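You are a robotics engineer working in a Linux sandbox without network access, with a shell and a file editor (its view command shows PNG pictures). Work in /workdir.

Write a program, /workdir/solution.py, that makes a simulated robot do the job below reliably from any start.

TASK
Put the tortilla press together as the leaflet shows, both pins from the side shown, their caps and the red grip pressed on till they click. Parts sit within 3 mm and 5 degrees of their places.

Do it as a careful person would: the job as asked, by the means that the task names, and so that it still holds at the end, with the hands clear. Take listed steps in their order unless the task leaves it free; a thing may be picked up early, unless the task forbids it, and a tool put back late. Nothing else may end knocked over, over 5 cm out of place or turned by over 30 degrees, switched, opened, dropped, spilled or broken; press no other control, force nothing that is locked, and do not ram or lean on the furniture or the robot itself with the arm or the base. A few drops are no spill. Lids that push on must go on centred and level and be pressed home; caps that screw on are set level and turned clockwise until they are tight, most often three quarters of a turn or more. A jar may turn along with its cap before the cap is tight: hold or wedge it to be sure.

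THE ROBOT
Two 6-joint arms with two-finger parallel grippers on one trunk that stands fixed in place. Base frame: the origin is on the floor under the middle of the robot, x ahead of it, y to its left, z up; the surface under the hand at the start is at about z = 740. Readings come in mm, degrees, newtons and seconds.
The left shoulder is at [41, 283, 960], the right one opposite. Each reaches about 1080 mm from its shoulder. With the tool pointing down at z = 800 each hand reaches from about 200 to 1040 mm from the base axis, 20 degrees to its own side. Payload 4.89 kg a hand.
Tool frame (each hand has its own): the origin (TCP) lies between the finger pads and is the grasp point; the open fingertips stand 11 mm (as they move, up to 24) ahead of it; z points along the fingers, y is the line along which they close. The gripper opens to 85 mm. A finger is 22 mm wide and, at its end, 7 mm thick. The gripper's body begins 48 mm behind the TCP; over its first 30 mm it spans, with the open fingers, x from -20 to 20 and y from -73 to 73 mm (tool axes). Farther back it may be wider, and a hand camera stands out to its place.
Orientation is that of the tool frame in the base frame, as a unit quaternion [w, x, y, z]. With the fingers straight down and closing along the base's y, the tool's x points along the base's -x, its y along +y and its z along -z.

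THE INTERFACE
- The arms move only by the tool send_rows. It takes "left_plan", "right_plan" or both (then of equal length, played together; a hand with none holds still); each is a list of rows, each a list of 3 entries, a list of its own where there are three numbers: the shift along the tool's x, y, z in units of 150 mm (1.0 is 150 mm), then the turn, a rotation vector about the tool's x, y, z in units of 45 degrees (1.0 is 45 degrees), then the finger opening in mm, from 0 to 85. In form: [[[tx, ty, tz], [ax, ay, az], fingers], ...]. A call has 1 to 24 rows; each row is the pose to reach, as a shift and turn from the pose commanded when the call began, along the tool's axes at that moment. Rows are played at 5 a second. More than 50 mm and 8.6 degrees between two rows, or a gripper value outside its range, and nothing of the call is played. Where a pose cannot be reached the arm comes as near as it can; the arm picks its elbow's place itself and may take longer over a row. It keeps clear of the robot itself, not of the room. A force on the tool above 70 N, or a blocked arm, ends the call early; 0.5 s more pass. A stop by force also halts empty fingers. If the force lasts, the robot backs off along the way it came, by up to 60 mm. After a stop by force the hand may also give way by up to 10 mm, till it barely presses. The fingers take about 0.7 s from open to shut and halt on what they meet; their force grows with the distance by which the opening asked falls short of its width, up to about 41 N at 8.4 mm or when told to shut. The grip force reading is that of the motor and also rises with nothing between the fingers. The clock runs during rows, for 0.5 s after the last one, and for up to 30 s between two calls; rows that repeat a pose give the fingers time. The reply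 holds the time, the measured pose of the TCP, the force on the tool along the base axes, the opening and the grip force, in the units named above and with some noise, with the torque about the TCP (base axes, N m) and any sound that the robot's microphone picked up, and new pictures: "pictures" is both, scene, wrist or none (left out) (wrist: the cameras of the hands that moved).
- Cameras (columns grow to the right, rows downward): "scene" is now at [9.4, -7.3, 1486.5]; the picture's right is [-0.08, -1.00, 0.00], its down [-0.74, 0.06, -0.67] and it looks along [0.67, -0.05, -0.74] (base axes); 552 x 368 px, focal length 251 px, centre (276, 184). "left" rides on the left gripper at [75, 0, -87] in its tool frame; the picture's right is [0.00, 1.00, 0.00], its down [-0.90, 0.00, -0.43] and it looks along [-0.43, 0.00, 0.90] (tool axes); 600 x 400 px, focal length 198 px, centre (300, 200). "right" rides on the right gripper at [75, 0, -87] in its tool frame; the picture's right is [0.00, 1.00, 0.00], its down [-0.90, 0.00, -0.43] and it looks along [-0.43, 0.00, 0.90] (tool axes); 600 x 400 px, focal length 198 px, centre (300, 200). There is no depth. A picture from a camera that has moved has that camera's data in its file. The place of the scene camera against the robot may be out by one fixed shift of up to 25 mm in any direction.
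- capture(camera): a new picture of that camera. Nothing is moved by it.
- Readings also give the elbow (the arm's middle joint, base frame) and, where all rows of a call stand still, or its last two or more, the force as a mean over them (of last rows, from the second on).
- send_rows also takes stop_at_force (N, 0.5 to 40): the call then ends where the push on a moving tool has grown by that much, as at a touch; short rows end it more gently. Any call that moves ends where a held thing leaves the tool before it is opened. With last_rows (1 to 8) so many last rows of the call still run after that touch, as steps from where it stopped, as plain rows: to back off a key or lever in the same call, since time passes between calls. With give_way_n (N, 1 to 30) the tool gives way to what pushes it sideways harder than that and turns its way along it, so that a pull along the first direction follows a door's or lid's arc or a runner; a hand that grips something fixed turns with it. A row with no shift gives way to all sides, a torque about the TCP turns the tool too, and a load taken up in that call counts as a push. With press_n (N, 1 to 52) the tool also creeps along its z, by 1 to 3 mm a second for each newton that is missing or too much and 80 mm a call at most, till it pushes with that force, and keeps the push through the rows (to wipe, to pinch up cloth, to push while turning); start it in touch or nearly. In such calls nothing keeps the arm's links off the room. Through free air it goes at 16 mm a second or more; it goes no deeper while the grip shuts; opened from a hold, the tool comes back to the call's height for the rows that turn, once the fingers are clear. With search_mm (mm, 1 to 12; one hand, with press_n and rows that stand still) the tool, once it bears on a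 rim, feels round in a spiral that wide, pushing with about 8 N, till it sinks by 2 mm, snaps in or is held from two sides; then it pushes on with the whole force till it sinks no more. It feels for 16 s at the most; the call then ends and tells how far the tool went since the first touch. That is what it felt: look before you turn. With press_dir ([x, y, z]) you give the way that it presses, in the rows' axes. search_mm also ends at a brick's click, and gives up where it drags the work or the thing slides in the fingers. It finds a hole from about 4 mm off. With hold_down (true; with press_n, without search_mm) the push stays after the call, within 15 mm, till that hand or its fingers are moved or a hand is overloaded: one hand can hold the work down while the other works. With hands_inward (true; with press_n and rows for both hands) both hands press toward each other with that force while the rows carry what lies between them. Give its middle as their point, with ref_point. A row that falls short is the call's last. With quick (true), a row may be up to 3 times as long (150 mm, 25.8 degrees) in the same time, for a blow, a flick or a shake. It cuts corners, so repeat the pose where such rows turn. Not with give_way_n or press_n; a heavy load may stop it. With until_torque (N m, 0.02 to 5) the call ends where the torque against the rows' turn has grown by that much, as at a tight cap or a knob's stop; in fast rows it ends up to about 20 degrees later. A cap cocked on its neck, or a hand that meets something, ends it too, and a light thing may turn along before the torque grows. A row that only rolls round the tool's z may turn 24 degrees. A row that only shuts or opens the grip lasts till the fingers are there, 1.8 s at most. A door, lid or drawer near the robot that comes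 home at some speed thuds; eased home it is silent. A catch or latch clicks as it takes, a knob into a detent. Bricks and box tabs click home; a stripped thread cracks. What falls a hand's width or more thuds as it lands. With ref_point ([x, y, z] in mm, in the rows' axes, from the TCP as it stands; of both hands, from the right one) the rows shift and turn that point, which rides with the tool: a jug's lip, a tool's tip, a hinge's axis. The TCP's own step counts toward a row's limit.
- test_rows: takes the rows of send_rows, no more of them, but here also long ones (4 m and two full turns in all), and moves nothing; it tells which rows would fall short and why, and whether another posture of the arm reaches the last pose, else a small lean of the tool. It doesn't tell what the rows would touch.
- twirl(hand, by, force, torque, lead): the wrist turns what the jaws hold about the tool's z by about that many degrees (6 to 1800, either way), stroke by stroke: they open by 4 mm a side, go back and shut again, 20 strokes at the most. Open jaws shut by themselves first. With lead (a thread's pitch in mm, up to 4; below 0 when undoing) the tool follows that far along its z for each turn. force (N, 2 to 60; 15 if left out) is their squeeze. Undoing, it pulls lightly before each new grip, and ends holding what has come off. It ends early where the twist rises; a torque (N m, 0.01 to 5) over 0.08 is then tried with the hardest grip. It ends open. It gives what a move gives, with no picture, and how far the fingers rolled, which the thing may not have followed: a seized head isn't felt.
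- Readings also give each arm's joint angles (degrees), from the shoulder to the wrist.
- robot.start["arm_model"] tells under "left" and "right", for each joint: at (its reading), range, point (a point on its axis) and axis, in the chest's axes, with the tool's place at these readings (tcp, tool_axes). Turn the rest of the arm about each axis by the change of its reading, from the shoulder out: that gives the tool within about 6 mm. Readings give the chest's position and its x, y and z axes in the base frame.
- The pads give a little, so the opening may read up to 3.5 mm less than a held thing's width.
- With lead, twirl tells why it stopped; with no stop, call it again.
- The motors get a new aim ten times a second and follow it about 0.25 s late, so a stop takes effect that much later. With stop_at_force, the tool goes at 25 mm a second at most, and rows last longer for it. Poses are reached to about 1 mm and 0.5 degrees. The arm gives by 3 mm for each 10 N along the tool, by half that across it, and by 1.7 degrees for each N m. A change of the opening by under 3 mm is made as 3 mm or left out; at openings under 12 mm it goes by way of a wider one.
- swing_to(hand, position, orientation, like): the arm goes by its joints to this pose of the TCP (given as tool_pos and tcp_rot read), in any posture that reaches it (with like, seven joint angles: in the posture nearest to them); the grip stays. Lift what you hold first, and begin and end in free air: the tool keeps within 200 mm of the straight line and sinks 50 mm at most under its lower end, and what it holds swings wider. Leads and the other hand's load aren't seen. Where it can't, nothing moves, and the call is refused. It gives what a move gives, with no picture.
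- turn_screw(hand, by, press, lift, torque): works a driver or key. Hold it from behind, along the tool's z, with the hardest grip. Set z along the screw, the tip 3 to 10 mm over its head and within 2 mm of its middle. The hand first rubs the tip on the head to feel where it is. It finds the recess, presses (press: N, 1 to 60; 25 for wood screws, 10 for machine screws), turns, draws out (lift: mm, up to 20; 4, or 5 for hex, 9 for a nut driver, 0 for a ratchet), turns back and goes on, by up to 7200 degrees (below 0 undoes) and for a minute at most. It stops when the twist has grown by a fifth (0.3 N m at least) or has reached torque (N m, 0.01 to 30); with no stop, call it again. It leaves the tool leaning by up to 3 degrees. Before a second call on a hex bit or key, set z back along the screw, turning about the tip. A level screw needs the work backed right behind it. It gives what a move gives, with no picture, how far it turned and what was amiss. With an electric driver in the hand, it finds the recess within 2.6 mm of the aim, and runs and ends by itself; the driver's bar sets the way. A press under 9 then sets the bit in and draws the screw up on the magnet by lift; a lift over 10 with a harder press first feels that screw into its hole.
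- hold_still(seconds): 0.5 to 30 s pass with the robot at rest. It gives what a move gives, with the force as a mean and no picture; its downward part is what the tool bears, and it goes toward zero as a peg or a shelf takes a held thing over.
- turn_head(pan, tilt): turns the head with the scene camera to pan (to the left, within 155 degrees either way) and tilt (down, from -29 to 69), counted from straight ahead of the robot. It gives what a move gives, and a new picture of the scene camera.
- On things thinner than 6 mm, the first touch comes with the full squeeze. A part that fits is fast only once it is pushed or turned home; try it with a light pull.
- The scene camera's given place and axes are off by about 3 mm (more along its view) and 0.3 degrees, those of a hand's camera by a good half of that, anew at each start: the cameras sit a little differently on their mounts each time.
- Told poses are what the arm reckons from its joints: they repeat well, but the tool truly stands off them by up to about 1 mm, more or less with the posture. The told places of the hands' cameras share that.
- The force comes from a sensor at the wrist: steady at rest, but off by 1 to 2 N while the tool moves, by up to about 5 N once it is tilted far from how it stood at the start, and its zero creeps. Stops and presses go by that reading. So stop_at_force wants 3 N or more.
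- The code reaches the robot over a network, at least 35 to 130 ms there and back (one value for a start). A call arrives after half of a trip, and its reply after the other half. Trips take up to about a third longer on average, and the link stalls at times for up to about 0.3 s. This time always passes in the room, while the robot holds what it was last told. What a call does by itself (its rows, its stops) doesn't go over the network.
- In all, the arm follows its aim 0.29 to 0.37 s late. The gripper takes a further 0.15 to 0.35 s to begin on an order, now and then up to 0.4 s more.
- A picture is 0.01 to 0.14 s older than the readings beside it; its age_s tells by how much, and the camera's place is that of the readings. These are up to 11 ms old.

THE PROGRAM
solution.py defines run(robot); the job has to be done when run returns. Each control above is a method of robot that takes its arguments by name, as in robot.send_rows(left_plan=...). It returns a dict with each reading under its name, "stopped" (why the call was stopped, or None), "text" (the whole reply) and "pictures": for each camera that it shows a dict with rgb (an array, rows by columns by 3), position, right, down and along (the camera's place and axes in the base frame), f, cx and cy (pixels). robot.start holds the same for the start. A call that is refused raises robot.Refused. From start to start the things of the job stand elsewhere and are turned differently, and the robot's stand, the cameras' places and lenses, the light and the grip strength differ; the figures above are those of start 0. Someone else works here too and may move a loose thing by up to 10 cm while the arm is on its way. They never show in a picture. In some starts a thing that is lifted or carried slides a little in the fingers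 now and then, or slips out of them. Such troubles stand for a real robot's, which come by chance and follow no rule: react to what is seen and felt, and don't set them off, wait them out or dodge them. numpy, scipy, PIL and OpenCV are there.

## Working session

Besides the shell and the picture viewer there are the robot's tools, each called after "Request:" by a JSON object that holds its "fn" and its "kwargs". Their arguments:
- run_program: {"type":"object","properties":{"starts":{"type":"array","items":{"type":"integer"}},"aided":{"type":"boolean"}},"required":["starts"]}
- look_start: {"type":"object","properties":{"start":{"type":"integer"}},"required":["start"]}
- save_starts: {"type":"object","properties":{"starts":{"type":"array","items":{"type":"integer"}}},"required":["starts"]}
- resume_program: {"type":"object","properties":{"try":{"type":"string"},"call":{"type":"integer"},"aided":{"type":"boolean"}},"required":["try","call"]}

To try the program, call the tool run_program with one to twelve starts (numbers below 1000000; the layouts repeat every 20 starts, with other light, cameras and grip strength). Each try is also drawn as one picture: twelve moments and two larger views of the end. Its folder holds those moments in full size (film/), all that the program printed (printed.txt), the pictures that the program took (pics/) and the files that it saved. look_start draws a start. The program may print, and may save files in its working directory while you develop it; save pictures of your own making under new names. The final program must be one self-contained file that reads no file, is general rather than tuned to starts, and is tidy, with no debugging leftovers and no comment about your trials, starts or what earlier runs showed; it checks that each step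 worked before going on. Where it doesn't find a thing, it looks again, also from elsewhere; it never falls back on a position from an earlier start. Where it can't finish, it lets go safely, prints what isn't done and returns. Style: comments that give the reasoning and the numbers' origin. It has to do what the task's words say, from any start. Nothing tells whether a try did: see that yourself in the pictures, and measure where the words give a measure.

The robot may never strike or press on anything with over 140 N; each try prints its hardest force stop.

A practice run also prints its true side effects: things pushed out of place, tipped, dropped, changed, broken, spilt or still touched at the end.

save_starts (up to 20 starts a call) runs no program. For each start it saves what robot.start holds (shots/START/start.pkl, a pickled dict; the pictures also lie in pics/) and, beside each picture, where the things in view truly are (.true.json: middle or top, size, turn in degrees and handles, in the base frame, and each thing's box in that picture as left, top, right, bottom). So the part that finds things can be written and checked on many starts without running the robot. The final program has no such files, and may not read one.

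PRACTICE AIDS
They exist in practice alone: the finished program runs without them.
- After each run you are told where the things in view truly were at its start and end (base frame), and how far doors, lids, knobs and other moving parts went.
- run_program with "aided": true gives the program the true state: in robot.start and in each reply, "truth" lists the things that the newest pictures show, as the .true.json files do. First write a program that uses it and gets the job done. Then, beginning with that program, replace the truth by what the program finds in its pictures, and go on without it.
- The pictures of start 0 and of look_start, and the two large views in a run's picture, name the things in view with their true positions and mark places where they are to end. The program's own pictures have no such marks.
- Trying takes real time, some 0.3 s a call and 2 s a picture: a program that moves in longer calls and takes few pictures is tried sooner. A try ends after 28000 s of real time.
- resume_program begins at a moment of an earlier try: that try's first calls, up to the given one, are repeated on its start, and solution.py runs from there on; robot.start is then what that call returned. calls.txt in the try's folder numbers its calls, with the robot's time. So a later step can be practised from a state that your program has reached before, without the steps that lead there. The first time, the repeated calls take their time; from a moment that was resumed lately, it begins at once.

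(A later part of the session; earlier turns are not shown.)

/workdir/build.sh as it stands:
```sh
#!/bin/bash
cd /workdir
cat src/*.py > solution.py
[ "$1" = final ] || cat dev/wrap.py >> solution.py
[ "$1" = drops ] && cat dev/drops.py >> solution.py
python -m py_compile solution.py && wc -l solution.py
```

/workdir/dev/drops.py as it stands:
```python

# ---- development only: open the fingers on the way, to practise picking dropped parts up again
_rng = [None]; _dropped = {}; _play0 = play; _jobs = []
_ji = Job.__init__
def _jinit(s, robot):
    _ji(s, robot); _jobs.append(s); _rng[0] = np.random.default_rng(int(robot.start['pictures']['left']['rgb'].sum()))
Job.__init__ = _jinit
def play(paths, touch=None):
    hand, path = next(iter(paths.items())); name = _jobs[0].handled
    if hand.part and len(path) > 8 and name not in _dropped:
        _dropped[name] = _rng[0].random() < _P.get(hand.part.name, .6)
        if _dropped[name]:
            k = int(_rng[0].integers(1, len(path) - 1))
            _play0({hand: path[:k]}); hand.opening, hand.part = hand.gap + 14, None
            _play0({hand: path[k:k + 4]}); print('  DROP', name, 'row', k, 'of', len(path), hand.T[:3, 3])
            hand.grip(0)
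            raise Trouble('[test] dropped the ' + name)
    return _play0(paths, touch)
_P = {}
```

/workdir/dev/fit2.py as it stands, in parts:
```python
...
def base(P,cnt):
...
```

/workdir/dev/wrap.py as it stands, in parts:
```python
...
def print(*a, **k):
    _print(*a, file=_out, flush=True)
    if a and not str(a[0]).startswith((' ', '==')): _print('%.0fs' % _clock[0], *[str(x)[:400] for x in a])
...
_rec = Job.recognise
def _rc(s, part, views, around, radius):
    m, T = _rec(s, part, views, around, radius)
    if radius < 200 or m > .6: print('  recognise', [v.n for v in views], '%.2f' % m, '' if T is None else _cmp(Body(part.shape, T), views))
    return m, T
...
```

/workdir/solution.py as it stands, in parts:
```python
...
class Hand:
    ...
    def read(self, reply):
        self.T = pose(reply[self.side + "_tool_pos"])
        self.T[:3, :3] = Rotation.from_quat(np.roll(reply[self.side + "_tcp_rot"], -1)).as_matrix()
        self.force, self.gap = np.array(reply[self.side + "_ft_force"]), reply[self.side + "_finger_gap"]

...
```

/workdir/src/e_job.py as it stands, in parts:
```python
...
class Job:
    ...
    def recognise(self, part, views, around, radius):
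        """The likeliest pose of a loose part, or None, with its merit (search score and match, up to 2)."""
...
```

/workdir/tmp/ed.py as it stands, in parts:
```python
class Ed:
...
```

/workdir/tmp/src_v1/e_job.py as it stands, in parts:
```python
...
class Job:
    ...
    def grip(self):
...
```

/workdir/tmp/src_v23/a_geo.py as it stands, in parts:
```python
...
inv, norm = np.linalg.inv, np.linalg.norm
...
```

View /workdir/tmp/a.png

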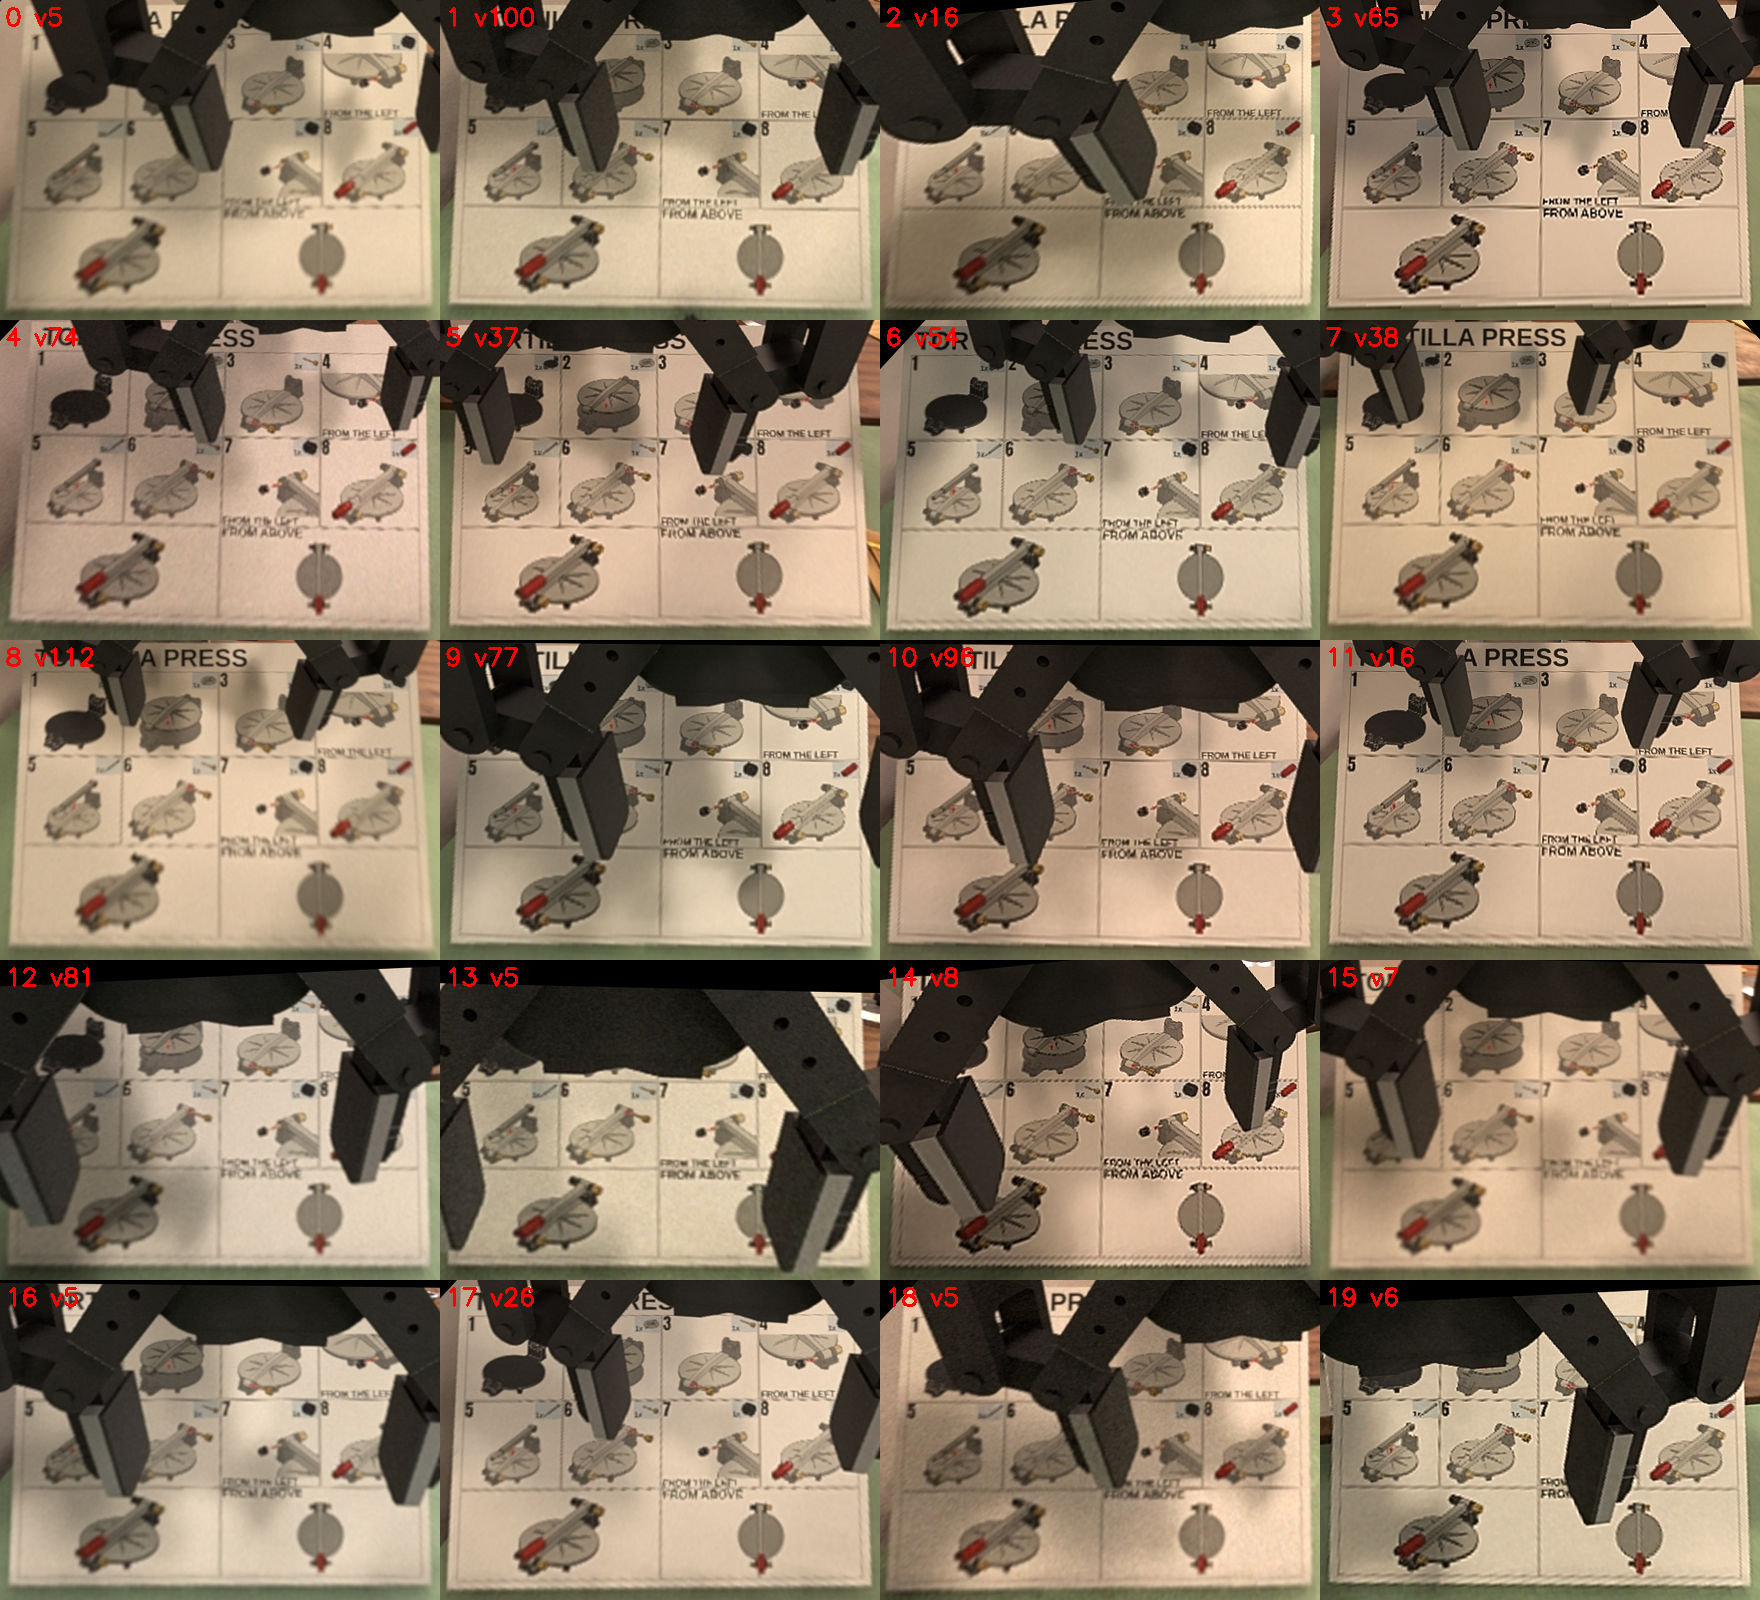

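```bash
cd /workdir && cp -r src tmp/src_v25 && cat tmp/ed.py && python - <<'EOF'
exec(open('/workdir/tmp/ed.py').read())
e=Ed('e_job.py')
e('''    def recognise(self, part, views, around, radius):
        """The likeliest pose of a loose part, or None, with its merit (search score and match, up to 2)."""''',
'''    def recognise(self, part, views, around, radius, visited=()):
        """The likeliest pose of a loose part, or None, with its merit (search score and match, up to 2).

        A place counts for less with each visit, so that something that looks alike can't hold the search up.
        """''')
e('''visits = sum(norm(middle - place) < 40 for place in self.visited) * (radius > 110)''','''visits = sum(norm(middle - place) < 40 for place in visited)''')
e('''view.T[:3, 3] + 130 * X, 330) for view in self.overview]''','''view.T[:3, 3] + 130 * X, 330, self.visited) for view in self.overview]''')
e('''self.recognise(part, self.closeups, self.base[:3, 3], 130))''','''self.recognise(part, self.closeups, self.base[:3, 3], 130, self.visited))''')
e('''        self.visited = []       # where parts were sought; a second visit there has to wait its turn''','''        self.visited = []       # where parts were sought''')
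a=Ed('a_geo.py')
a('''import collections
''','''"""Put the tortilla press together: plate, pin and cap at the low fork; lever, pin and cap at the tall one; grip.

Both hands' cameras picture the table, and the parts are found by fitting their outlines to those pictures.
The base is first slid to where one hand can work from each side of it. Each part is measured again while it
is in the fingers, is fed in by feel, and what clicks is pressed on against the other hand. After every step
the whole press is inspected, and the next step is the first one that the inspection finds wanting; so
what has slipped, been moved or not gone home is simply done again.
"""

import collections
''')
EOF
sed -i 's/def _rc(s, part, views, around, radius):/def _rc(s, part, views, around, radius, visited=()):/; s/_rec(s, part, views, around, radius)/_rec(s, part, views, around, radius, visited)/' dev/wrap.py
./build.sh final; awk 'length>120{print FILENAME": "FNR": "length}' solution.py; python -m pyflakes solution.py 2>&1 | head
```

```text
class Ed:
    def __init__(s,p): s.p='/workdir/src/'+p; s.s=open(s.p).read()
    def __call__(s,a,b):
        assert s.s.count(a)==1,(s.s.count(a),a); s.s=s.s.replace(a,b); open(s.p,'w').write(s.s)
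    def between(s,a,b,new):
        assert s.s.count(a)==1,(s.s.count(a),a); i=s.s.index(a); j=s.s.index(b,i+1) if b else len(s.s); s.s=s.s[:i]+new+s.s[j:]; open(s.p,'w').write(s.s)
1135 solution.py
python3.13: No module named pyflakes
```

```bash
cd /workdir && ./build.sh && cat dev/chk.py | head -60
```

```text
1234 solution.py
# judge runs from the last truth in their views (aided runs), and sum up the log
import sys,glob,re,pickle,numpy as np
for d in sorted(glob.glob('/workdir/runs/%03d_*'%int(sys.argv[1])),key=lambda d:int(d.split('start')[1])):
    L=open(d+'/log.txt').read()
    steps=re.findall(r"== \('(\w+)', ['\"](.*?)['\"]\)",L)
    feels=re.findall(r'feel.*short (\S+)',L)
    slid=[np.array(x.split(),float) for x in re.findall(r'slid \[(.*?)\]',L)]
    print(d.split('_')[1],'steps',len(steps),'legs',L.split("== ")[0].count('let_go'),'feel',' '.join(feels),'| slid',' '.join('(%.0f %.0f %.0f)'%(s[0],s[2],s[4]) for s in slid if abs(s[0])>4 or abs(s[2])>6 or abs(s[4])>7))
```

Request:
{"fn": "run_program", "kwargs": {"starts": [60,61,62,63,64,65,66,67,68,69,70,71], "aided": false}}

```text
start 60: the program ran to its end; ended at 773 s after 408 calls; force stops 0; side effects: none; picture: runs/026_start60/film.png
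truly, at the start (base frame, mm): press base middle [723.0, -45.0, 774.0], turned -83.0 degrees; press plate middle [723.0, 216.0, 753.0], turned 17.0 degrees; press lever middle [581.0, -316.0, 762.0], turned -19.0 degrees; hinge pin middle [788.0, -255.0, 755.0], turned -99.0 degrees; hinge pin middle [838.0, -263.0, 755.0], turned -99.0 degrees; lever grip middle [785.0, -377.0, 752.0], turned 147.0 degrees; pin cap middle [548.0, 320.0, 748.0], turned 114.0 degrees; narrow drying board middle [579.0, -323.0, 747.0], turned -109.0 degrees; pin rest middle [813.0, -259.0, 746.0], turned -99.0 degrees
truly, at the end (base frame, mm): press base middle [542.0, -13.0, 774.0], turned -93.0 degrees; press plate middle [528.0, -12.0, 776.0], turned -93.0 degrees; press lever middle [540.0, -13.0, 797.0], turned -93.0 degrees; hinge pin middle [442.0, -10.0, 773.0], turned -150.0 degrees; hinge pin middle [642.0, -21.0, 797.0], turned 178.0 degrees; lever grip middle [443.0, -8.0, 797.0], turned -36.0 degrees; pin cap middle [444.0, 23.0, 773.0], turned -9.0 degrees; pin cap middle [644.0, 12.0, 797.0], turned 179.0 degrees; narrow drying board middle [579.0, -323.0, 747.0], turned -109.0 degrees; pin rest middle [814.0, -259.0, 746.0], turned -99.0 degrees
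66s Looking again: the fingers met something at the base.
773s The press is put together.

start 61: the program ran to its end; ended at 829 s after 412 calls; force stops 0; side effects: none; picture: runs/026_start61/film.png
truly, at the start (base frame, mm): press base middle [578.0, -109.0, 774.0], turned 90.0 degrees; press plate middle [689.0, 187.0, 753.0], turned 62.0 degrees; press lever middle [551.0, -355.0, 762.0], turned -10.0 degrees; hinge pin middle [668.0, -315.0, 755.0], turned -102.0 degrees; hinge pin middle [717.0, -325.0, 755.0], turned -102.0 degrees; lever grip middle [832.0, -324.0, 752.0], turned 160.0 degrees; pin cap middle [574.0, 347.0, 748.0], turned 92.0 degrees; pin cap middle [745.0, 343.0, 748.0], turned 53.0 degrees; narrow drying board middle [549.0, -363.0, 747.0], turned -100.0 degrees; pin rest middle [692.0, -320.0, 746.0], turned -102.0 degrees
truly, at the end (base frame, mm): press base middle [536.0, -20.0, 774.0], turned -88.0 degrees; press plate middle [522.0, -20.0, 776.0], turned -88.0 degrees; press lever middle [534.0, -19.0, 797.0], turned -88.0 degrees; hinge pin middle [436.0, -26.0, 772.0], turned -177.0 degrees; hinge pin middle [636.0, -19.0, 797.0], turned 1.0 degrees; lever grip middle [437.0, -23.0, 797.0], turned 68.0 degrees; pin cap middle [635.0, 14.0, 797.0], turned -72.0 degrees; pin cap middle [435.0, 8.0, 772.0], turned -177.0 degrees; narrow drying board middle [549.0, -363.0, 747.0], turned -100.0 degrees; pin rest middle [692.0, -320.0, 746.0], turned -102.0 degrees
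829s The press is put together.

start 62: the program ran to its end; ended at 676 s after 344 calls; force stops 0; side effects: none; picture: runs/026_start62/film.png
truly, at the start (base frame, mm): press base middle [588.0, 11.0, 774.0], turned -78.0 degrees; press plate middle [609.0, 243.0, 753.0], turned -101.0 degrees; press lever middle [671.0, -276.0, 762.0], turned 6.0 degrees; hinge pin middle [842.0, -74.0, 755.0], turned -54.0 degrees; hinge pin middle [882.0, -45.0, 755.0], turned -54.0 degrees; lever grip middle [906.0, -266.0, 752.0], turned 175.0 degrees; pin cap middle [559.0, 396.0, 748.0], turned 122.0 degrees; pin cap middle [675.0, 440.0, 748.0], turned 127.0 degrees; narrow drying board middle [672.0, -283.0, 747.0], turned -84.0 degrees; instruction leaflet middle [981.0, 419.0, 873.0], turned -109.0 degrees
truly, at the end (base frame, mm): press base middle [537.0, 2.0, 774.0], turned -88.0 degrees; press plate middle [523.0, 2.0, 776.0], turned -88.0 degrees; press lever middle [535.0, 3.0, 797.0], turned -88.0 degrees; hinge pin middle [437.0, -4.0, 773.0], turned -167.0 degrees; hinge pin middle [637.0, 2.0, 797.0], turned -178.0 degrees; lever grip middle [438.0, 0.0, 797.0], turned 87.0 degrees; pin cap middle [636.0, 36.0, 797.0], turned -178.0 degrees; pin cap middle [436.0, 30.0, 773.0], turned -23.0 degrees; narrow drying board middle [672.0, -283.0, 747.0], turned -84.0 degrees
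676s The press is put together.

start 63: the program ran to its end; ended at 805 s after 398 calls; force stops 0; side effects: none; picture: runs/026_start63/film.png
truly, at the start (base frame, mm): press base middle [812.0, -115.0, 774.0], turned -95.0 degrees; press plate middle [666.0, 180.0, 753.0], turned -29.0 degrees; press lever middle [567.0, -363.0, 762.0], turned 19.0 degrees; hinge pin middle [834.0, -279.0, 755.0], turned -121.0 degrees; hinge pin middle [877.0, -305.0, 755.0], turned -121.0 degrees; lever grip middle [734.0, -368.0, 752.0], turned -180.0 degrees; pin cap middle [732.0, 375.0, 748.0], turned 58.0 degrees; pin cap middle [782.0, 371.0, 748.0], turned 124.0 degrees; narrow drying board middle [569.0, -370.0, 747.0], turned -71.0 degrees; pin rest middle [855.0, -292.0, 746.0], turned -121.0 degrees
truly, at the end (base frame, mm): press base middle [539.0, -3.0, 774.0], turned -91.0 degrees; press plate middle [526.0, -3.0, 776.0], turned -91.0 degrees; press lever middle [538.0, -2.0, 797.0], turned -92.0 degrees; hinge pin middle [440.0, -3.0, 772.0], turned -166.0 degrees; hinge pin middle [640.0, -8.0, 797.0], turned -180.0 degrees; lever grip middle [440.0, 1.0, 797.0], turned 10.0 degrees; pin cap middle [641.0, 25.0, 797.0], turned -178.0 degrees; pin cap middle [441.0, 30.0, 773.0], turned -8.0 degrees; narrow drying board middle [569.0, -370.0, 747.0], turned -71.0 degrees; pin rest middle [855.0, -292.0, 746.0], turned -121.0 degrees; instruction leaflet middle [917.0, 310.0, 873.0], turned -91.0 degrees
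88s Looking again: the fingers missed the base.
805s The press is put together.

start 64: the program ran to its end; ended at 744 s after 378 calls; force stops 0; side effects: none; picture: runs/026_start64/film.png
truly, at the start (base frame, mm): press base middle [691.0, -24.0, 774.0], turned -63.0 degrees; press plate middle [497.0, 219.0, 753.0], turned 100.0 degrees; press lever middle [610.0, -338.0, 762.0], turned 19.0 degrees; hinge pin middle [792.0, -246.0, 755.0], turned -90.0 degrees; hinge pin middle [842.0, -246.0, 755.0], turned -90.0 degrees; lever grip middle [846.0, -412.0, 752.0], turned 157.0 degrees; pin cap middle [733.0, 353.0, 748.0], turned 94.0 degrees; pin cap middle [579.0, 351.0, 748.0], turned 118.0 degrees; narrow drying board middle [613.0, -346.0, 747.0], turned -71.0 degrees; instruction leaflet middle [890.0, 353.0, 873.0], turned -94.0 degrees; pin rest middle [817.0, -246.0, 746.0], turned -90.0 degrees
truly, at the end (base frame, mm): press base middle [522.0, -22.0, 774.0], turned -86.0 degrees; press plate middle [508.0, -23.0, 776.0], turned -86.0 degrees; press lever middle [520.0, -21.0, 797.0], turned -86.0 degrees; hinge pin middle [423.0, -32.0, 772.0], turned -160.0 degrees; hinge pin middle [622.0, -17.0, 797.0], turned -174.0 degrees; lever grip middle [423.0, -28.0, 797.0], turned -30.0 degrees; pin cap middle [420.0, 2.0, 773.0], turned -5.0 degrees; pin cap middle [620.0, 17.0, 797.0], turned -167.0 degrees; narrow drying board middle [613.0, -346.0, 747.0], turned -71.0 degrees; pin rest middle [817.0, -246.0, 746.0], turned -90.0 degrees; instruction leaflet middle [890.0, 353.0, 873.0], turned -94.0 degrees
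744s The press is put together.

start 65: the program ran to its end; ended at 917 s after 455 calls; force stops 0; side effects: none; picture: runs/026_start65/film.png
truly, at the start (base frame, mm): press base middle [622.0, -87.0, 774.0], turned 73.0 degrees; press plate middle [712.0, 161.0, 753.0], turned -165.0 degrees; press lever middle [507.0, -344.0, 762.0], turned -25.0 degrees; hinge pin middle [871.0, -173.0, 755.0], turned -105.0 degrees; hinge pin middle [920.0, -186.0, 755.0], turned -105.0 degrees; lever grip middle [786.0, -377.0, 752.0], turned 149.0 degrees; pin cap middle [528.0, 271.0, 748.0], turned 60.0 degrees; pin cap middle [587.0, 368.0, 748.0], turned 69.0 degrees; narrow drying board middle [504.0, -351.0, 747.0], turned -115.0 degrees; pin rest middle [895.0, -179.0, 746.0], turned -105.0 degrees
truly, at the end (base frame, mm): press base middle [537.0, -26.0, 774.0], turned -84.0 degrees; press plate middle [523.0, -28.0, 776.0], turned -85.0 degrees; press lever middle [536.0, -26.0, 797.0], turned -85.0 degrees; hinge pin middle [638.0, -19.0, 797.0], turned -174.0 degrees; hinge pin middle [438.0, -39.0, 772.0], turned 1.0 degrees; lever grip middle [439.0, -35.0, 797.0], turned -53.0 degrees; pin cap middle [635.0, 14.0, 797.0], turned -173.0 degrees; pin cap middle [435.0, -6.0, 772.0], turned -174.0 degrees; narrow drying board middle [504.0, -351.0, 747.0], turned -115.0 degrees
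283s Looking again: the pin slipped out of the fingers.
917s The press is put together.

start 66: the program ran to its end; ended at 1000 s after 517 calls; force stops 0; side effects: none; picture: runs/026_start66/film.png
truly, at the start (base frame, mm): press base middle [595.0, -7.0, 774.0], turned 95.0 degrees; press plate middle [652.0, 235.0, 753.0], turned -161.0 degrees; press lever middle [487.0, -281.0, 762.0], turned 18.0 degrees; hinge pin middle [725.0, -214.0, 755.0], turned -65.0 degrees; hinge pin middle [770.0, -193.0, 755.0], turned -65.0 degrees; lever grip middle [630.0, -361.0, 752.0], turned -168.0 degrees; pin cap middle [561.0, 422.0, 748.0], turned 121.0 degrees; pin cap middle [697.0, 415.0, 748.0], turned 106.0 degrees; instruction leaflet middle [915.0, 288.0, 873.0], turned -83.0 degrees; pin rest middle [748.0, -204.0, 746.0], turned -65.0 degrees; narrow drying board middle [490.0, -288.0, 747.0], turned -72.0 degrees
truly, at the end (base frame, mm): press base middle [505.0, 35.0, 774.0], turned -92.0 degrees; press plate middle [492.0, 35.0, 776.0], turned -92.0 degrees; press lever middle [504.0, 35.0, 797.0], turned 88.0 degrees; hinge pin middle [405.0, 35.0, 773.0], turned -171.0 degrees; hinge pin middle [605.0, 29.0, 797.0], turned 179.0 degrees; lever grip middle [406.0, 38.0, 797.0], turned -1.0 degrees; pin cap middle [606.0, 63.0, 797.0], turned -180.0 degrees; pin cap middle [407.0, 69.0, 773.0], turned -169.0 degrees; narrow drying board middle [491.0, -291.0, 747.0], turned -72.0 degrees; pin rest middle [748.0, -203.0, 746.0], turned -65.0 degrees; instruction leaflet middle [915.0, 288.0, 873.0], turned -83.0 degrees
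493s Looking again: the lever slipped out of the fingers.
1000s The press is put together.

start 67: the program ran to its end; ended at 857 s after 437 calls; force stops 0; side effects: none; picture: runs/026_start67/film.png
truly, at the start (base frame, mm): press base middle [655.0, -88.0, 774.0], turned 0.0 degrees; press plate middle [651.0, 168.0, 753.0], turned -106.0 degrees; press lever middle [499.0, -329.0, 762.0], turned 3.0 degrees; hinge pin middle [639.0, -272.0, 755.0], turned -115.0 degrees; hinge pin middle [685.0, -293.0, 755.0], turned -115.0 degrees; lever grip middle [694.0, -427.0, 752.0], turned 168.0 degrees; pin cap middle [671.0, 381.0, 748.0], turned 94.0 degrees; pin cap middle [703.0, 322.0, 748.0], turned 65.0 degrees; pin rest middle [662.0, -283.0, 746.0], turned -115.0 degrees; narrow drying board middle [499.0, -337.0, 747.0], turned -87.0 degrees; instruction leaflet middle [892.0, 127.0, 873.0], turned -92.0 degrees
truly, at the end (base frame, mm): press base middle [492.0, -27.0, 774.0], turned -84.0 degrees; press plate middle [479.0, -27.0, 776.0], turned -85.0 degrees; press lever middle [491.0, -26.0, 797.0], turned -84.0 degrees; hinge pin middle [393.0, -39.0, 772.0], turned -173.0 degrees; hinge pin middle [593.0, -19.0, 797.0], turned -173.0 degrees; lever grip middle [394.0, -36.0, 797.0], turned 23.0 degrees; pin cap middle [390.0, -6.0, 772.0], turned -173.0 degrees; pin cap middle [590.0, 14.0, 797.0], turned -172.0 degrees; narrow drying board middle [499.0, -337.0, 747.0], turned -87.0 degrees; pin rest middle [663.0, -282.0, 746.0], turned -114.0 degrees
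857s The press is put together.

start 68: the program ran to its end; ended at 808 s after 424 calls; force stops 0; side effects: none; picture: runs/026_start68/film.png
truly, at the start (base frame, mm): press base middle [623.0, -3.0, 774.0], turned 92.0 degrees; press plate middle [556.0, 233.0, 753.0], turned -27.0 degrees; press lever middle [558.0, -278.0, 762.0], turned -19.0 degrees; hinge pin middle [725.0, -195.0, 755.0], turned -63.0 degrees; hinge pin middle [770.0, -172.0, 755.0], turned -63.0 degrees; lever grip middle [728.0, -300.0, 752.0], turned -174.0 degrees; pin cap middle [708.0, 311.0, 748.0], turned 112.0 degrees; pin cap middle [734.0, 270.0, 748.0], turned 66.0 degrees; narrow drying board middle [555.0, -285.0, 747.0], turned -109.0 degrees; instruction leaflet middle [890.0, 162.0, 873.0], turned -85.0 degrees; pin rest middle [748.0, -184.0, 746.0], turned -63.0 degrees
truly, at the end (base frame, mm): press base middle [506.0, 6.0, 774.0], turned -92.0 degrees; press plate middle [492.0, 7.0, 776.0], turned -92.0 degrees; press lever middle [504.0, 6.0, 797.0], turned -91.0 degrees; hinge pin middle [406.0, 6.0, 772.0], turned -174.0 degrees; hinge pin middle [606.0, 0.0, 797.0], turned 180.0 degrees; lever grip middle [407.0, 8.0, 797.0], turned -21.0 degrees; pin cap middle [407.0, 39.0, 773.0], turned -7.0 degrees; pin cap middle [607.0, 33.0, 797.0], turned -180.0 degrees; narrow drying board middle [555.0, -285.0, 747.0], turned -109.0 degrees; pin rest middle [748.0, -184.0, 746.0], turned -63.0 degrees
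808s The press is put together.

start 69: the program ran to its end; ended at 843 s after 420 calls; force stops 0; side effects: none; picture: runs/026_start69/film.png
truly, at the start (base frame, mm): press base middle [618.0, -39.0, 774.0], turned 65.0 degrees; press plate middle [749.0, 201.0, 753.0], turned -82.0 degrees; press lever middle [649.0, -374.0, 762.0], turned -6.0 degrees; hinge pin middle [820.0, -196.0, 755.0], turned -127.0 degrees; hinge pin middle [860.0, -227.0, 755.0], turned -127.0 degrees; lever grip middle [921.0, -341.0, 752.0], turned 176.0 degrees; pin cap middle [567.0, 311.0, 748.0], turned 63.0 degrees; pin cap middle [890.0, 335.0, 748.0], turned 63.0 degrees; narrow drying board middle [648.0, -381.0, 747.0], turned -96.0 degrees
truly, at the end (base frame, mm): press base middle [537.0, -9.0, 774.0], turned -86.0 degrees; press plate middle [523.0, -10.0, 776.0], turned -86.0 degrees; press lever middle [535.0, -8.0, 797.0], turned -86.0 degrees; hinge pin middle [438.0, -18.0, 773.0], turned -164.0 degrees; hinge pin middle [637.0, -5.0, 797.0], turned -175.0 degrees; lever grip middle [438.0, -15.0, 797.0], turned 23.0 degrees; pin cap middle [436.0, 15.0, 773.0], turned -174.0 degrees; pin cap middle [635.0, 29.0, 797.0], turned -175.0 degrees; narrow drying board middle [648.0, -381.0, 747.0], turned -96.0 degrees; pin rest middle [840.0, -211.0, 746.0], turned -127.0 degrees
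843s The press is put together.

start 70: the program ran to its end; ended at 1089 s after 544 calls; force stops 0; side effects: none; picture: runs/026_start70/film.png
truly, at the start (base frame, mm): press base middle [853.0, -111.0, 774.0], turned 97.0 degrees; press plate middle [743.0, 179.0, 753.0], turned -43.0 degrees; press lever middle [565.0, -262.0, 762.0], turned 13.0 degrees; hinge pin middle [790.0, -276.0, 755.0], turned -106.0 degrees; hinge pin middle [838.0, -290.0, 755.0], turned -106.0 degrees; lever grip middle [714.0, -419.0, 752.0], turned 161.0 degrees; pin cap middle [710.0, 351.0, 748.0], turned 63.0 degrees; pin cap middle [874.0, 337.0, 748.0], turned 73.0 degrees; narrow drying board middle [567.0, -269.0, 747.0], turned -77.0 degrees; pin rest middle [814.0, -283.0, 746.0], turned -106.0 degrees
truly, at the end (base frame, mm): press base middle [534.0, 34.0, 774.0], turned -91.0 degrees; press plate middle [521.0, 35.0, 776.0], turned -92.0 degrees; press lever middle [533.0, 34.0, 797.0], turned -91.0 degrees; hinge pin middle [434.0, 34.0, 773.0], turned -169.0 degrees; hinge pin middle [635.0, 29.0, 797.0], turned 179.0 degrees; lever grip middle [435.0, 35.0, 797.0], turned -34.0 degrees; pin cap middle [436.0, 67.0, 773.0], turned -4.0 degrees; pin cap middle [635.0, 62.0, 797.0], turned -2.0 degrees; narrow drying board middle [567.0, -269.0, 747.0], turned -77.0 degrees; pin rest middle [815.0, -283.0, 746.0], turned -106.0 degrees
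38s Looking again: the fingers missed the base.
652s Looking again: the lever slipped out of the fingers.
1089s The press is put together.

start 71: the program ran to its end; ended at 721 s after 368 calls; force stops 0; side effects: none; picture: runs/026_start71/film.png
truly, at the start (base frame, mm): press base middle [581.0, -5.0, 774.0], turned -103.0 degrees; press plate middle [617.0, 251.0, 753.0], turned -165.0 degrees; press lever middle [538.0, -259.0, 762.0], turned 21.0 degrees; hinge pin middle [767.0, -174.0, 755.0], turned -89.0 degrees; hinge pin middle [817.0, -173.0, 755.0], turned -89.0 degrees; lever grip middle [760.0, -333.0, 752.0], turned 168.0 degrees; pin cap middle [490.0, 454.0, 748.0], turned 66.0 degrees; pin cap middle [703.0, 409.0, 748.0], turned 64.0 degrees; instruction leaflet middle [869.0, 276.0, 873.0], turned -86.0 degrees; narrow drying board middle [540.0, -266.0, 747.0], turned -69.0 degrees; pin rest middle [792.0, -173.0, 746.0], turned -89.0 degrees
truly, at the end (base frame, mm): press base middle [507.0, 26.0, 774.0], turned -92.0 degrees; press plate middle [493.0, 27.0, 776.0], turned -92.0 degrees; press lever middle [505.0, 27.0, 797.0], turned -92.0 degrees; hinge pin middle [407.0, 27.0, 772.0], turned -10.0 degrees; hinge pin middle [607.0, 21.0, 797.0], turned -180.0 degrees; lever grip middle [408.0, 31.0, 797.0], turned 23.0 degrees; pin cap middle [408.0, 60.0, 773.0], turned -6.0 degrees; pin cap middle [609.0, 55.0, 797.0], turned 179.0 degrees; narrow drying board middle [541.0, -266.0, 747.0], turned -69.0 degrees; instruction leaflet middle [869.0, 276.0, 873.0], turned -86.0 degrees; pin rest middle [792.0, -173.0, 746.0], turned -89.0 degrees
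721s The press is put together.
```

```bash
cd /workdir && ls runs/026_start66 | grep -v '^v'; cat > dev/judge.py <<'EOF'
# paste the "truly, at the end" lines on stdin: worst offset of each part from its seat, in the base's frame
import sys,re,numpy as np
SEAT={'press plate':[(0,-14,776.5)],'press lever':[(0,-2.5,797)],'hinge pin':[(3,-100,773),(3,100,797)],'pin cap':[(-30.5,-100,773),(-30.5,100,797)],'lever grip':[(0,-99.5,797)]}
for line in sys.stdin:
    if '|' not in line: continue
    tag,line=line.split('|'); ths=re.findall(r'([a-z ]+?) middle \[(.*?)\], turned (\S+)',line)
    ths=[(n.strip(),np.array(p.split(','),float),float(t)) for n,p,t in ths]
    _,b,y=[t for t in ths if t[0]=='press base'][0]; a=np.radians(y); R=np.array([[np.cos(a),np.sin(a),0],[-np.sin(a),np.cos(a),0],[0,0,1]])
    out=[]
    for n,p,t in ths:
        if n in SEAT:
            q=R@(p-b*[1,1,0]); e=min((q-s for s in SEAT[n]),key=np.linalg.norm)
            out.append('%s %.1f'%(n.split()[1],np.linalg.norm(e))+(' (%d deg)'%((t-y+180)%360-180) if n.startswith('press') else ''))
    print(tag,len(out),'parts:',', '.join(out))
EOF
python dev/judge.py <<'EOF'
60|press base middle [542.0, -13.0, 774.0], turned -93.0 degrees; press plate middle [528.0, -12.0, 776.0], turned -93.0 degrees; press lever middle [540.0, -13.0, 797.0], turned -93.0 degrees; hinge pin middle [442.0, -10.0, 773.0], turned -150.0 degrees; hinge pin middle [642.0, -21.0, 797.0], turned 178.0 degrees; lever grip middle [443.0, -8.0, 797.0], turned -36.0 degrees; pin cap middle [444.0, 23.0, 773.0], turned -9.0 degrees; pin cap middle [644.0, 12.0, 797.0], turned 179.0 degrees
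61|press base middle [536.0, -20.0, 774.0], turned -88.0 degrees; press plate middle [522.0, -20.0, 776.0], turned -88.0 degrees; press lever middle [534.0, -19.0, 797.0], turned -88.0 degrees; hinge pin middle [436.0, -26.0, 772.0], turned -177.0 degrees; hinge pin middle [636.0, -19.0, 797.0], turned 1.0 degrees; lever grip middle [437.0, -23.0, 797.0], turned 68.0 degrees; pin cap middle [635.0, 14.0, 797.0], turned -72.0 degrees; pin cap middle [435.0, 8.0, 772.0], turned -177.0 degrees
65|press base middle [537.0, -26.0, 774.0], turned -84.0 degrees; press plate middle [523.0, -28.0, 776.0], turned -85.0 degrees; press lever middle [536.0, -26.0, 797.0], turned -85.0 degrees; hinge pin middle [638.0, -19.0, 797.0], turned -174.0 degrees; hinge pin middle [438.0, -39.0, 772.0], turned 1.0 degrees; lever grip middle [439.0, -35.0, 797.0], turned -53.0 degrees; pin cap middle [635.0, 14.0, 797.0], turned -173.0 degrees; pin cap middle [435.0, -6.0, 772.0], turned -174.0 degrees
66|press base middle [505.0, 35.0, 774.0], turned -92.0 degrees; press plate middle [492.0, 35.0, 776.0], turned -92.0 degrees; press lever middle [504.0, 35.0, 797.0], turned 88.0 degrees; hinge pin middle [405.0, 35.0, 773.0], turned -171.0 degrees; hinge pin middle [605.0, 29.0, 797.0], turned 179.0 degrees; lever grip middle [406.0, 38.0, 797.0], turned -1.0 degrees; pin cap middle [606.0, 63.0, 797.0], turned -180.0 degrees; pin cap middle [407.0, 69.0, 773.0], turned -169.0 degrees
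70|press base middle [534.0, 34.0, 774.0], turned -91.0 degrees; press plate middle [521.0, 35.0, 776.0], turned -92.0 degrees; press lever middle [533.0, 34.0, 797.0], turned -91.0 degrees; hinge pin middle [434.0, 34.0, 773.0], turned -169.0 degrees; hinge pin middle [635.0, 29.0, 797.0], turned 179.0 degrees; lever grip middle [435.0, 35.0, 797.0], turned -34.0 degrees; pin cap middle [436.0, 67.0, 773.0], turned -4.0 degrees; pin cap middle [635.0, 62.0, 797.0], turned -2.0 degrees
EOF
python dev/chk.py 26; grep -n -A32 "== ('lay_in', 'lever')" runs/026_start66/log.txt | cut -c1-210 | head -90
```

```text
calls.txt
film
film.png
fits.pkl
log.txt
pics
printed.txt
solution.py
60 7 parts: plate 0.6 (0 deg), lever 0.5 (0 deg), pin 0.8, pin 0.4, grip 0.4, cap 0.4, cap 0.6
61 7 parts: plate 0.7 (0 deg), lever 1.2 (0 deg), pin 1.1, pin 0.5, grip 0.6, cap 0.1, cap 1.4
65 7 parts: plate 0.7 (-1 deg), lever 1.5 (-1 deg), pin 1.3, pin 1.1, grip 1.7, cap 1.9, cap 1.2
66 7 parts: plate 1.2 (0 deg), lever 1.5 (-180 deg), pin 0.5, pin 0.5, grip 0.6, cap 1.0, cap 0.9
70 7 parts: plate 1.3 (-1 deg), lever 1.5 (0 deg), pin 1.3, pin 1.1, grip 0.9, cap 1.6, cap 0.9
start60 steps 11 legs 5 feel 0.6 0.8 0.5 1.1 0.7 | slid 
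start61 steps 10 legs 10 feel 0.1 1.4 -0.2 1.1 0.8 | slid (5 0 -16)
start62 steps 10 legs 2 feel -0.2 0.7 0.7 0.9 0.7 | slid 
start63 steps 10 legs 6 feel -0.2 0.8 0.3 1.3 1.0 | slid 
start64 steps 10 legs 5 feel 0.3 1.0 0.7 1.3 1.1 | slid 
start65 steps 12 legs 9 feel 0.9 1.3 1.0 0.8 1.1 | slid 
start66 steps 13 legs 10 feel -0.4 0.5 0.7 8.7 8.8 9.0 0.5 1.0 | slid (-52 0 0)
start67 steps 11 legs 11 feel 0.8 1.0 0.1 1.1 0.9 | slid 
start68 steps 11 legs 10 feel -0.5 1.2 0.3 0.5 1.2 | slid 
start69 steps 10 legs 10 feel -0.3 1.0 0.4 1.2 0.8 | slid 
start70 steps 11 legs 18 feel -0.4 1.0 0.4 0.6 0.8 | slid (-50 -2 0)
start71 steps 11 legs 3 feel -0.2 0.6 0.1 1.2 1.3 | slid 
114:== ('lay_in', 'lever') 466s #244 cpu 32
115-  recognise [23] 1.43 lever 0.00 at [ 488.3 -284.4  762. ]
116-  recognise [25] 1.41 lever 0.00 at [ 487.7 -283.   762. ]
117-  recognise [55, 54] 1.58 lever 0.00 at [ 487.6 -281.1  762.1]
118-  refine 576 [55, 54, 56] lever 0.82 at [ 487.6 -281.4  762.2] [82 56 29 14] slant 0
119-  fit 580 find [56] lever 0.79 at [ 487.3 -281.6  762.1]
120-   488s #253 close_on r [ 483.2 -266.7  780. ] F [-0.1 -0.7 -0.1] gap 32.4  
121-   490s #254 close_on r [ 483.1 -266.6  780. ] F [-0.2 -0.4  0.1] gap 16.1  
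122-   493s #255 travel r [ 491.8 -188.3  855. ] F [ 0.  -0.8 -0.7] gap 0.0 stopped in row 11 (right hand): the held thing left the tool; the commanded pose is now the measured one 
123-Looking again: the lever slipped out of the fingers.
124-  fit 581 inspect [63, 64] base 0.58 at [505.6  34.9 773.9] h -91.7 | plate 0.97 at [492.   35.3 776.4] | pin 0.85 at [405.1  35.  772.9] | cap 0.78 at [406.7  68.8 772.9] | lever 0.09 at [502.9  35.6 796.9
125-  off plate [0.8 0.4] plate's pin [0.1 0.6] plate's cap [0.1 0.1]
126:== ('lay_in', 'lever') 523s #276 cpu 42
127-  recognise [57] 1.45 lever 0.00 at [ 527.  -132.4  748.2]
128-  recognise [58] 1.52 lever 0.00 at [ 522.8 -128.3  748.2]
129-  recognise [59] 1.35 lever 0.00 at [ 524.5 -132.7  748.2]
130-  recognise [60] 1.41 lever 0.00 at [ 523.8 -128.9  748.3]
131-  recognise [63, 64] 1.09 lever 0.00 at [ 524.3 -132.5  745.6]
132-  recognise [66, 65] 1.46 lever 0.00 at [ 522.1 -126.9  748.5]
133-  refine 799 [66, 65] lever 0.79 at [ 522.  -126.9  748.5] [51 40 39 38  0] slant 1
134-  refine 890 [66, 65, 67] lever 0.73 at [ 521.8 -126.8  748.6] [44 31 73 49 76] slant 1
135-  fit 897 find [67] lever 0.67 at [ 521.5 -127.   748.6]
136-   560s #285 close_on r [ 510.7 -116.9  766.7] F [ 0.  -0.5  0.4] gap 32.4  
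137-   562s #286 close_on r [ 510.7 -117.   766.7] F [-0.1 -1.   0.2] gap 13.9  
138-   573s #289 hand_over l [526.8  13.  952. ] F [-1.6  1.2  2.6] gap 36.5  
139-   575s #290 hand_over l [526.9  12.3 952.8] F [-2.1 -0.9  4.8] gap 16.1  
140-   577s #291 hand_over r [578.1 -12.4 952.4] F [-1.5 -1.2 -1.1] gap 36.0  
141-  fit 899 sight [68] lever 0.86 at [500.7  34.8 824. ] | base 0.62 at [504.2  35.1 774. ] h -91.8 | plate 0.95 at [489.7  35.6 776.5] | pin 0.00 at [403.6  35.3 773. ] | cap 0.00 at [405.2  69.1 773. ]
142-  slid [-52.    0.4   0.2   0.    0.1  -0.1] gap 16.1
143-   593s #298 lay_in l [568.5  33.5 815.2] F [-0.3 -1.1  1. ] gap 16.1 TOUCH 
144-   595s #299 let_go l [569.4  33.4 815.3] F [-0.9 -1.   0.6] gap 28.1  
145-  fit 900 inspect [69, 70] base 0.59 at [505.5  34.8 774. ] h -91.7 | plate 0.96 at [491.9  35.2 776.5] | pin 0.83 at [405.   34.8 773. ] | cap 0.76 at [406.5  68.6 773. ] | lever 0.76 at [502.8  35.2 797. 
146-  off plate [0.8 0.4] plate's pin [0.1 0.5] plate's cap [0.1 0.1] lever [0.7 0.3]
147-== ('slide_on', "lever's pin") 609s #306 cpu 68
148-  recognise [58] 1.03 pin 0.00 at [ 775.4 -192.4  755. ]
149-  recognise [59] 0.70 pin 0.00 at [ 735.5 -160.3  746.2]
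150-  recognise [60] 1.28 pin 0.00 at [ 772.5 -196.4  755. ]
151-  recognise [61] 0.67 pin 0.00 at [ 719.6 -160.   755. ]
152-  recognise [62] 1.28 pin 0.00 at [ 771.4 -194.7  755. ]
153-  recognise [72, 71] 1.13 pin 0.00 at [ 770.8 -194.   755. ]
154-  refine 1065 [72, 71, 73] pin 0.67 at [ 770.6 -193.9  754.8] [66 29 50 20] slant 0
155-  fit 1069 find [73] pin 0.78 at [ 770.6 -193.7  754.8]
156-   631s #315 close_on r [ 783.4 -222.4  772.7] F [-0.2 -0.7 -0.1] gap 34.3  
157-   633s #316 close_on r [ 783.4 -222.3  772.9] F [-0.2 -0.6  0.4] gap 18.5  
158-  fit 1071 sight [74, 75] pin 0.86 at [588.2 -62.1 805.8] | base 0.50 at [505.8  35.1 773.4] h -91.7 | plate 0.77 at [491.8  35.4 775.9] | pin 0.99 at [405.7  35.3 772.3] | cap 0.96 at [406.8  69.  772.5] |
```

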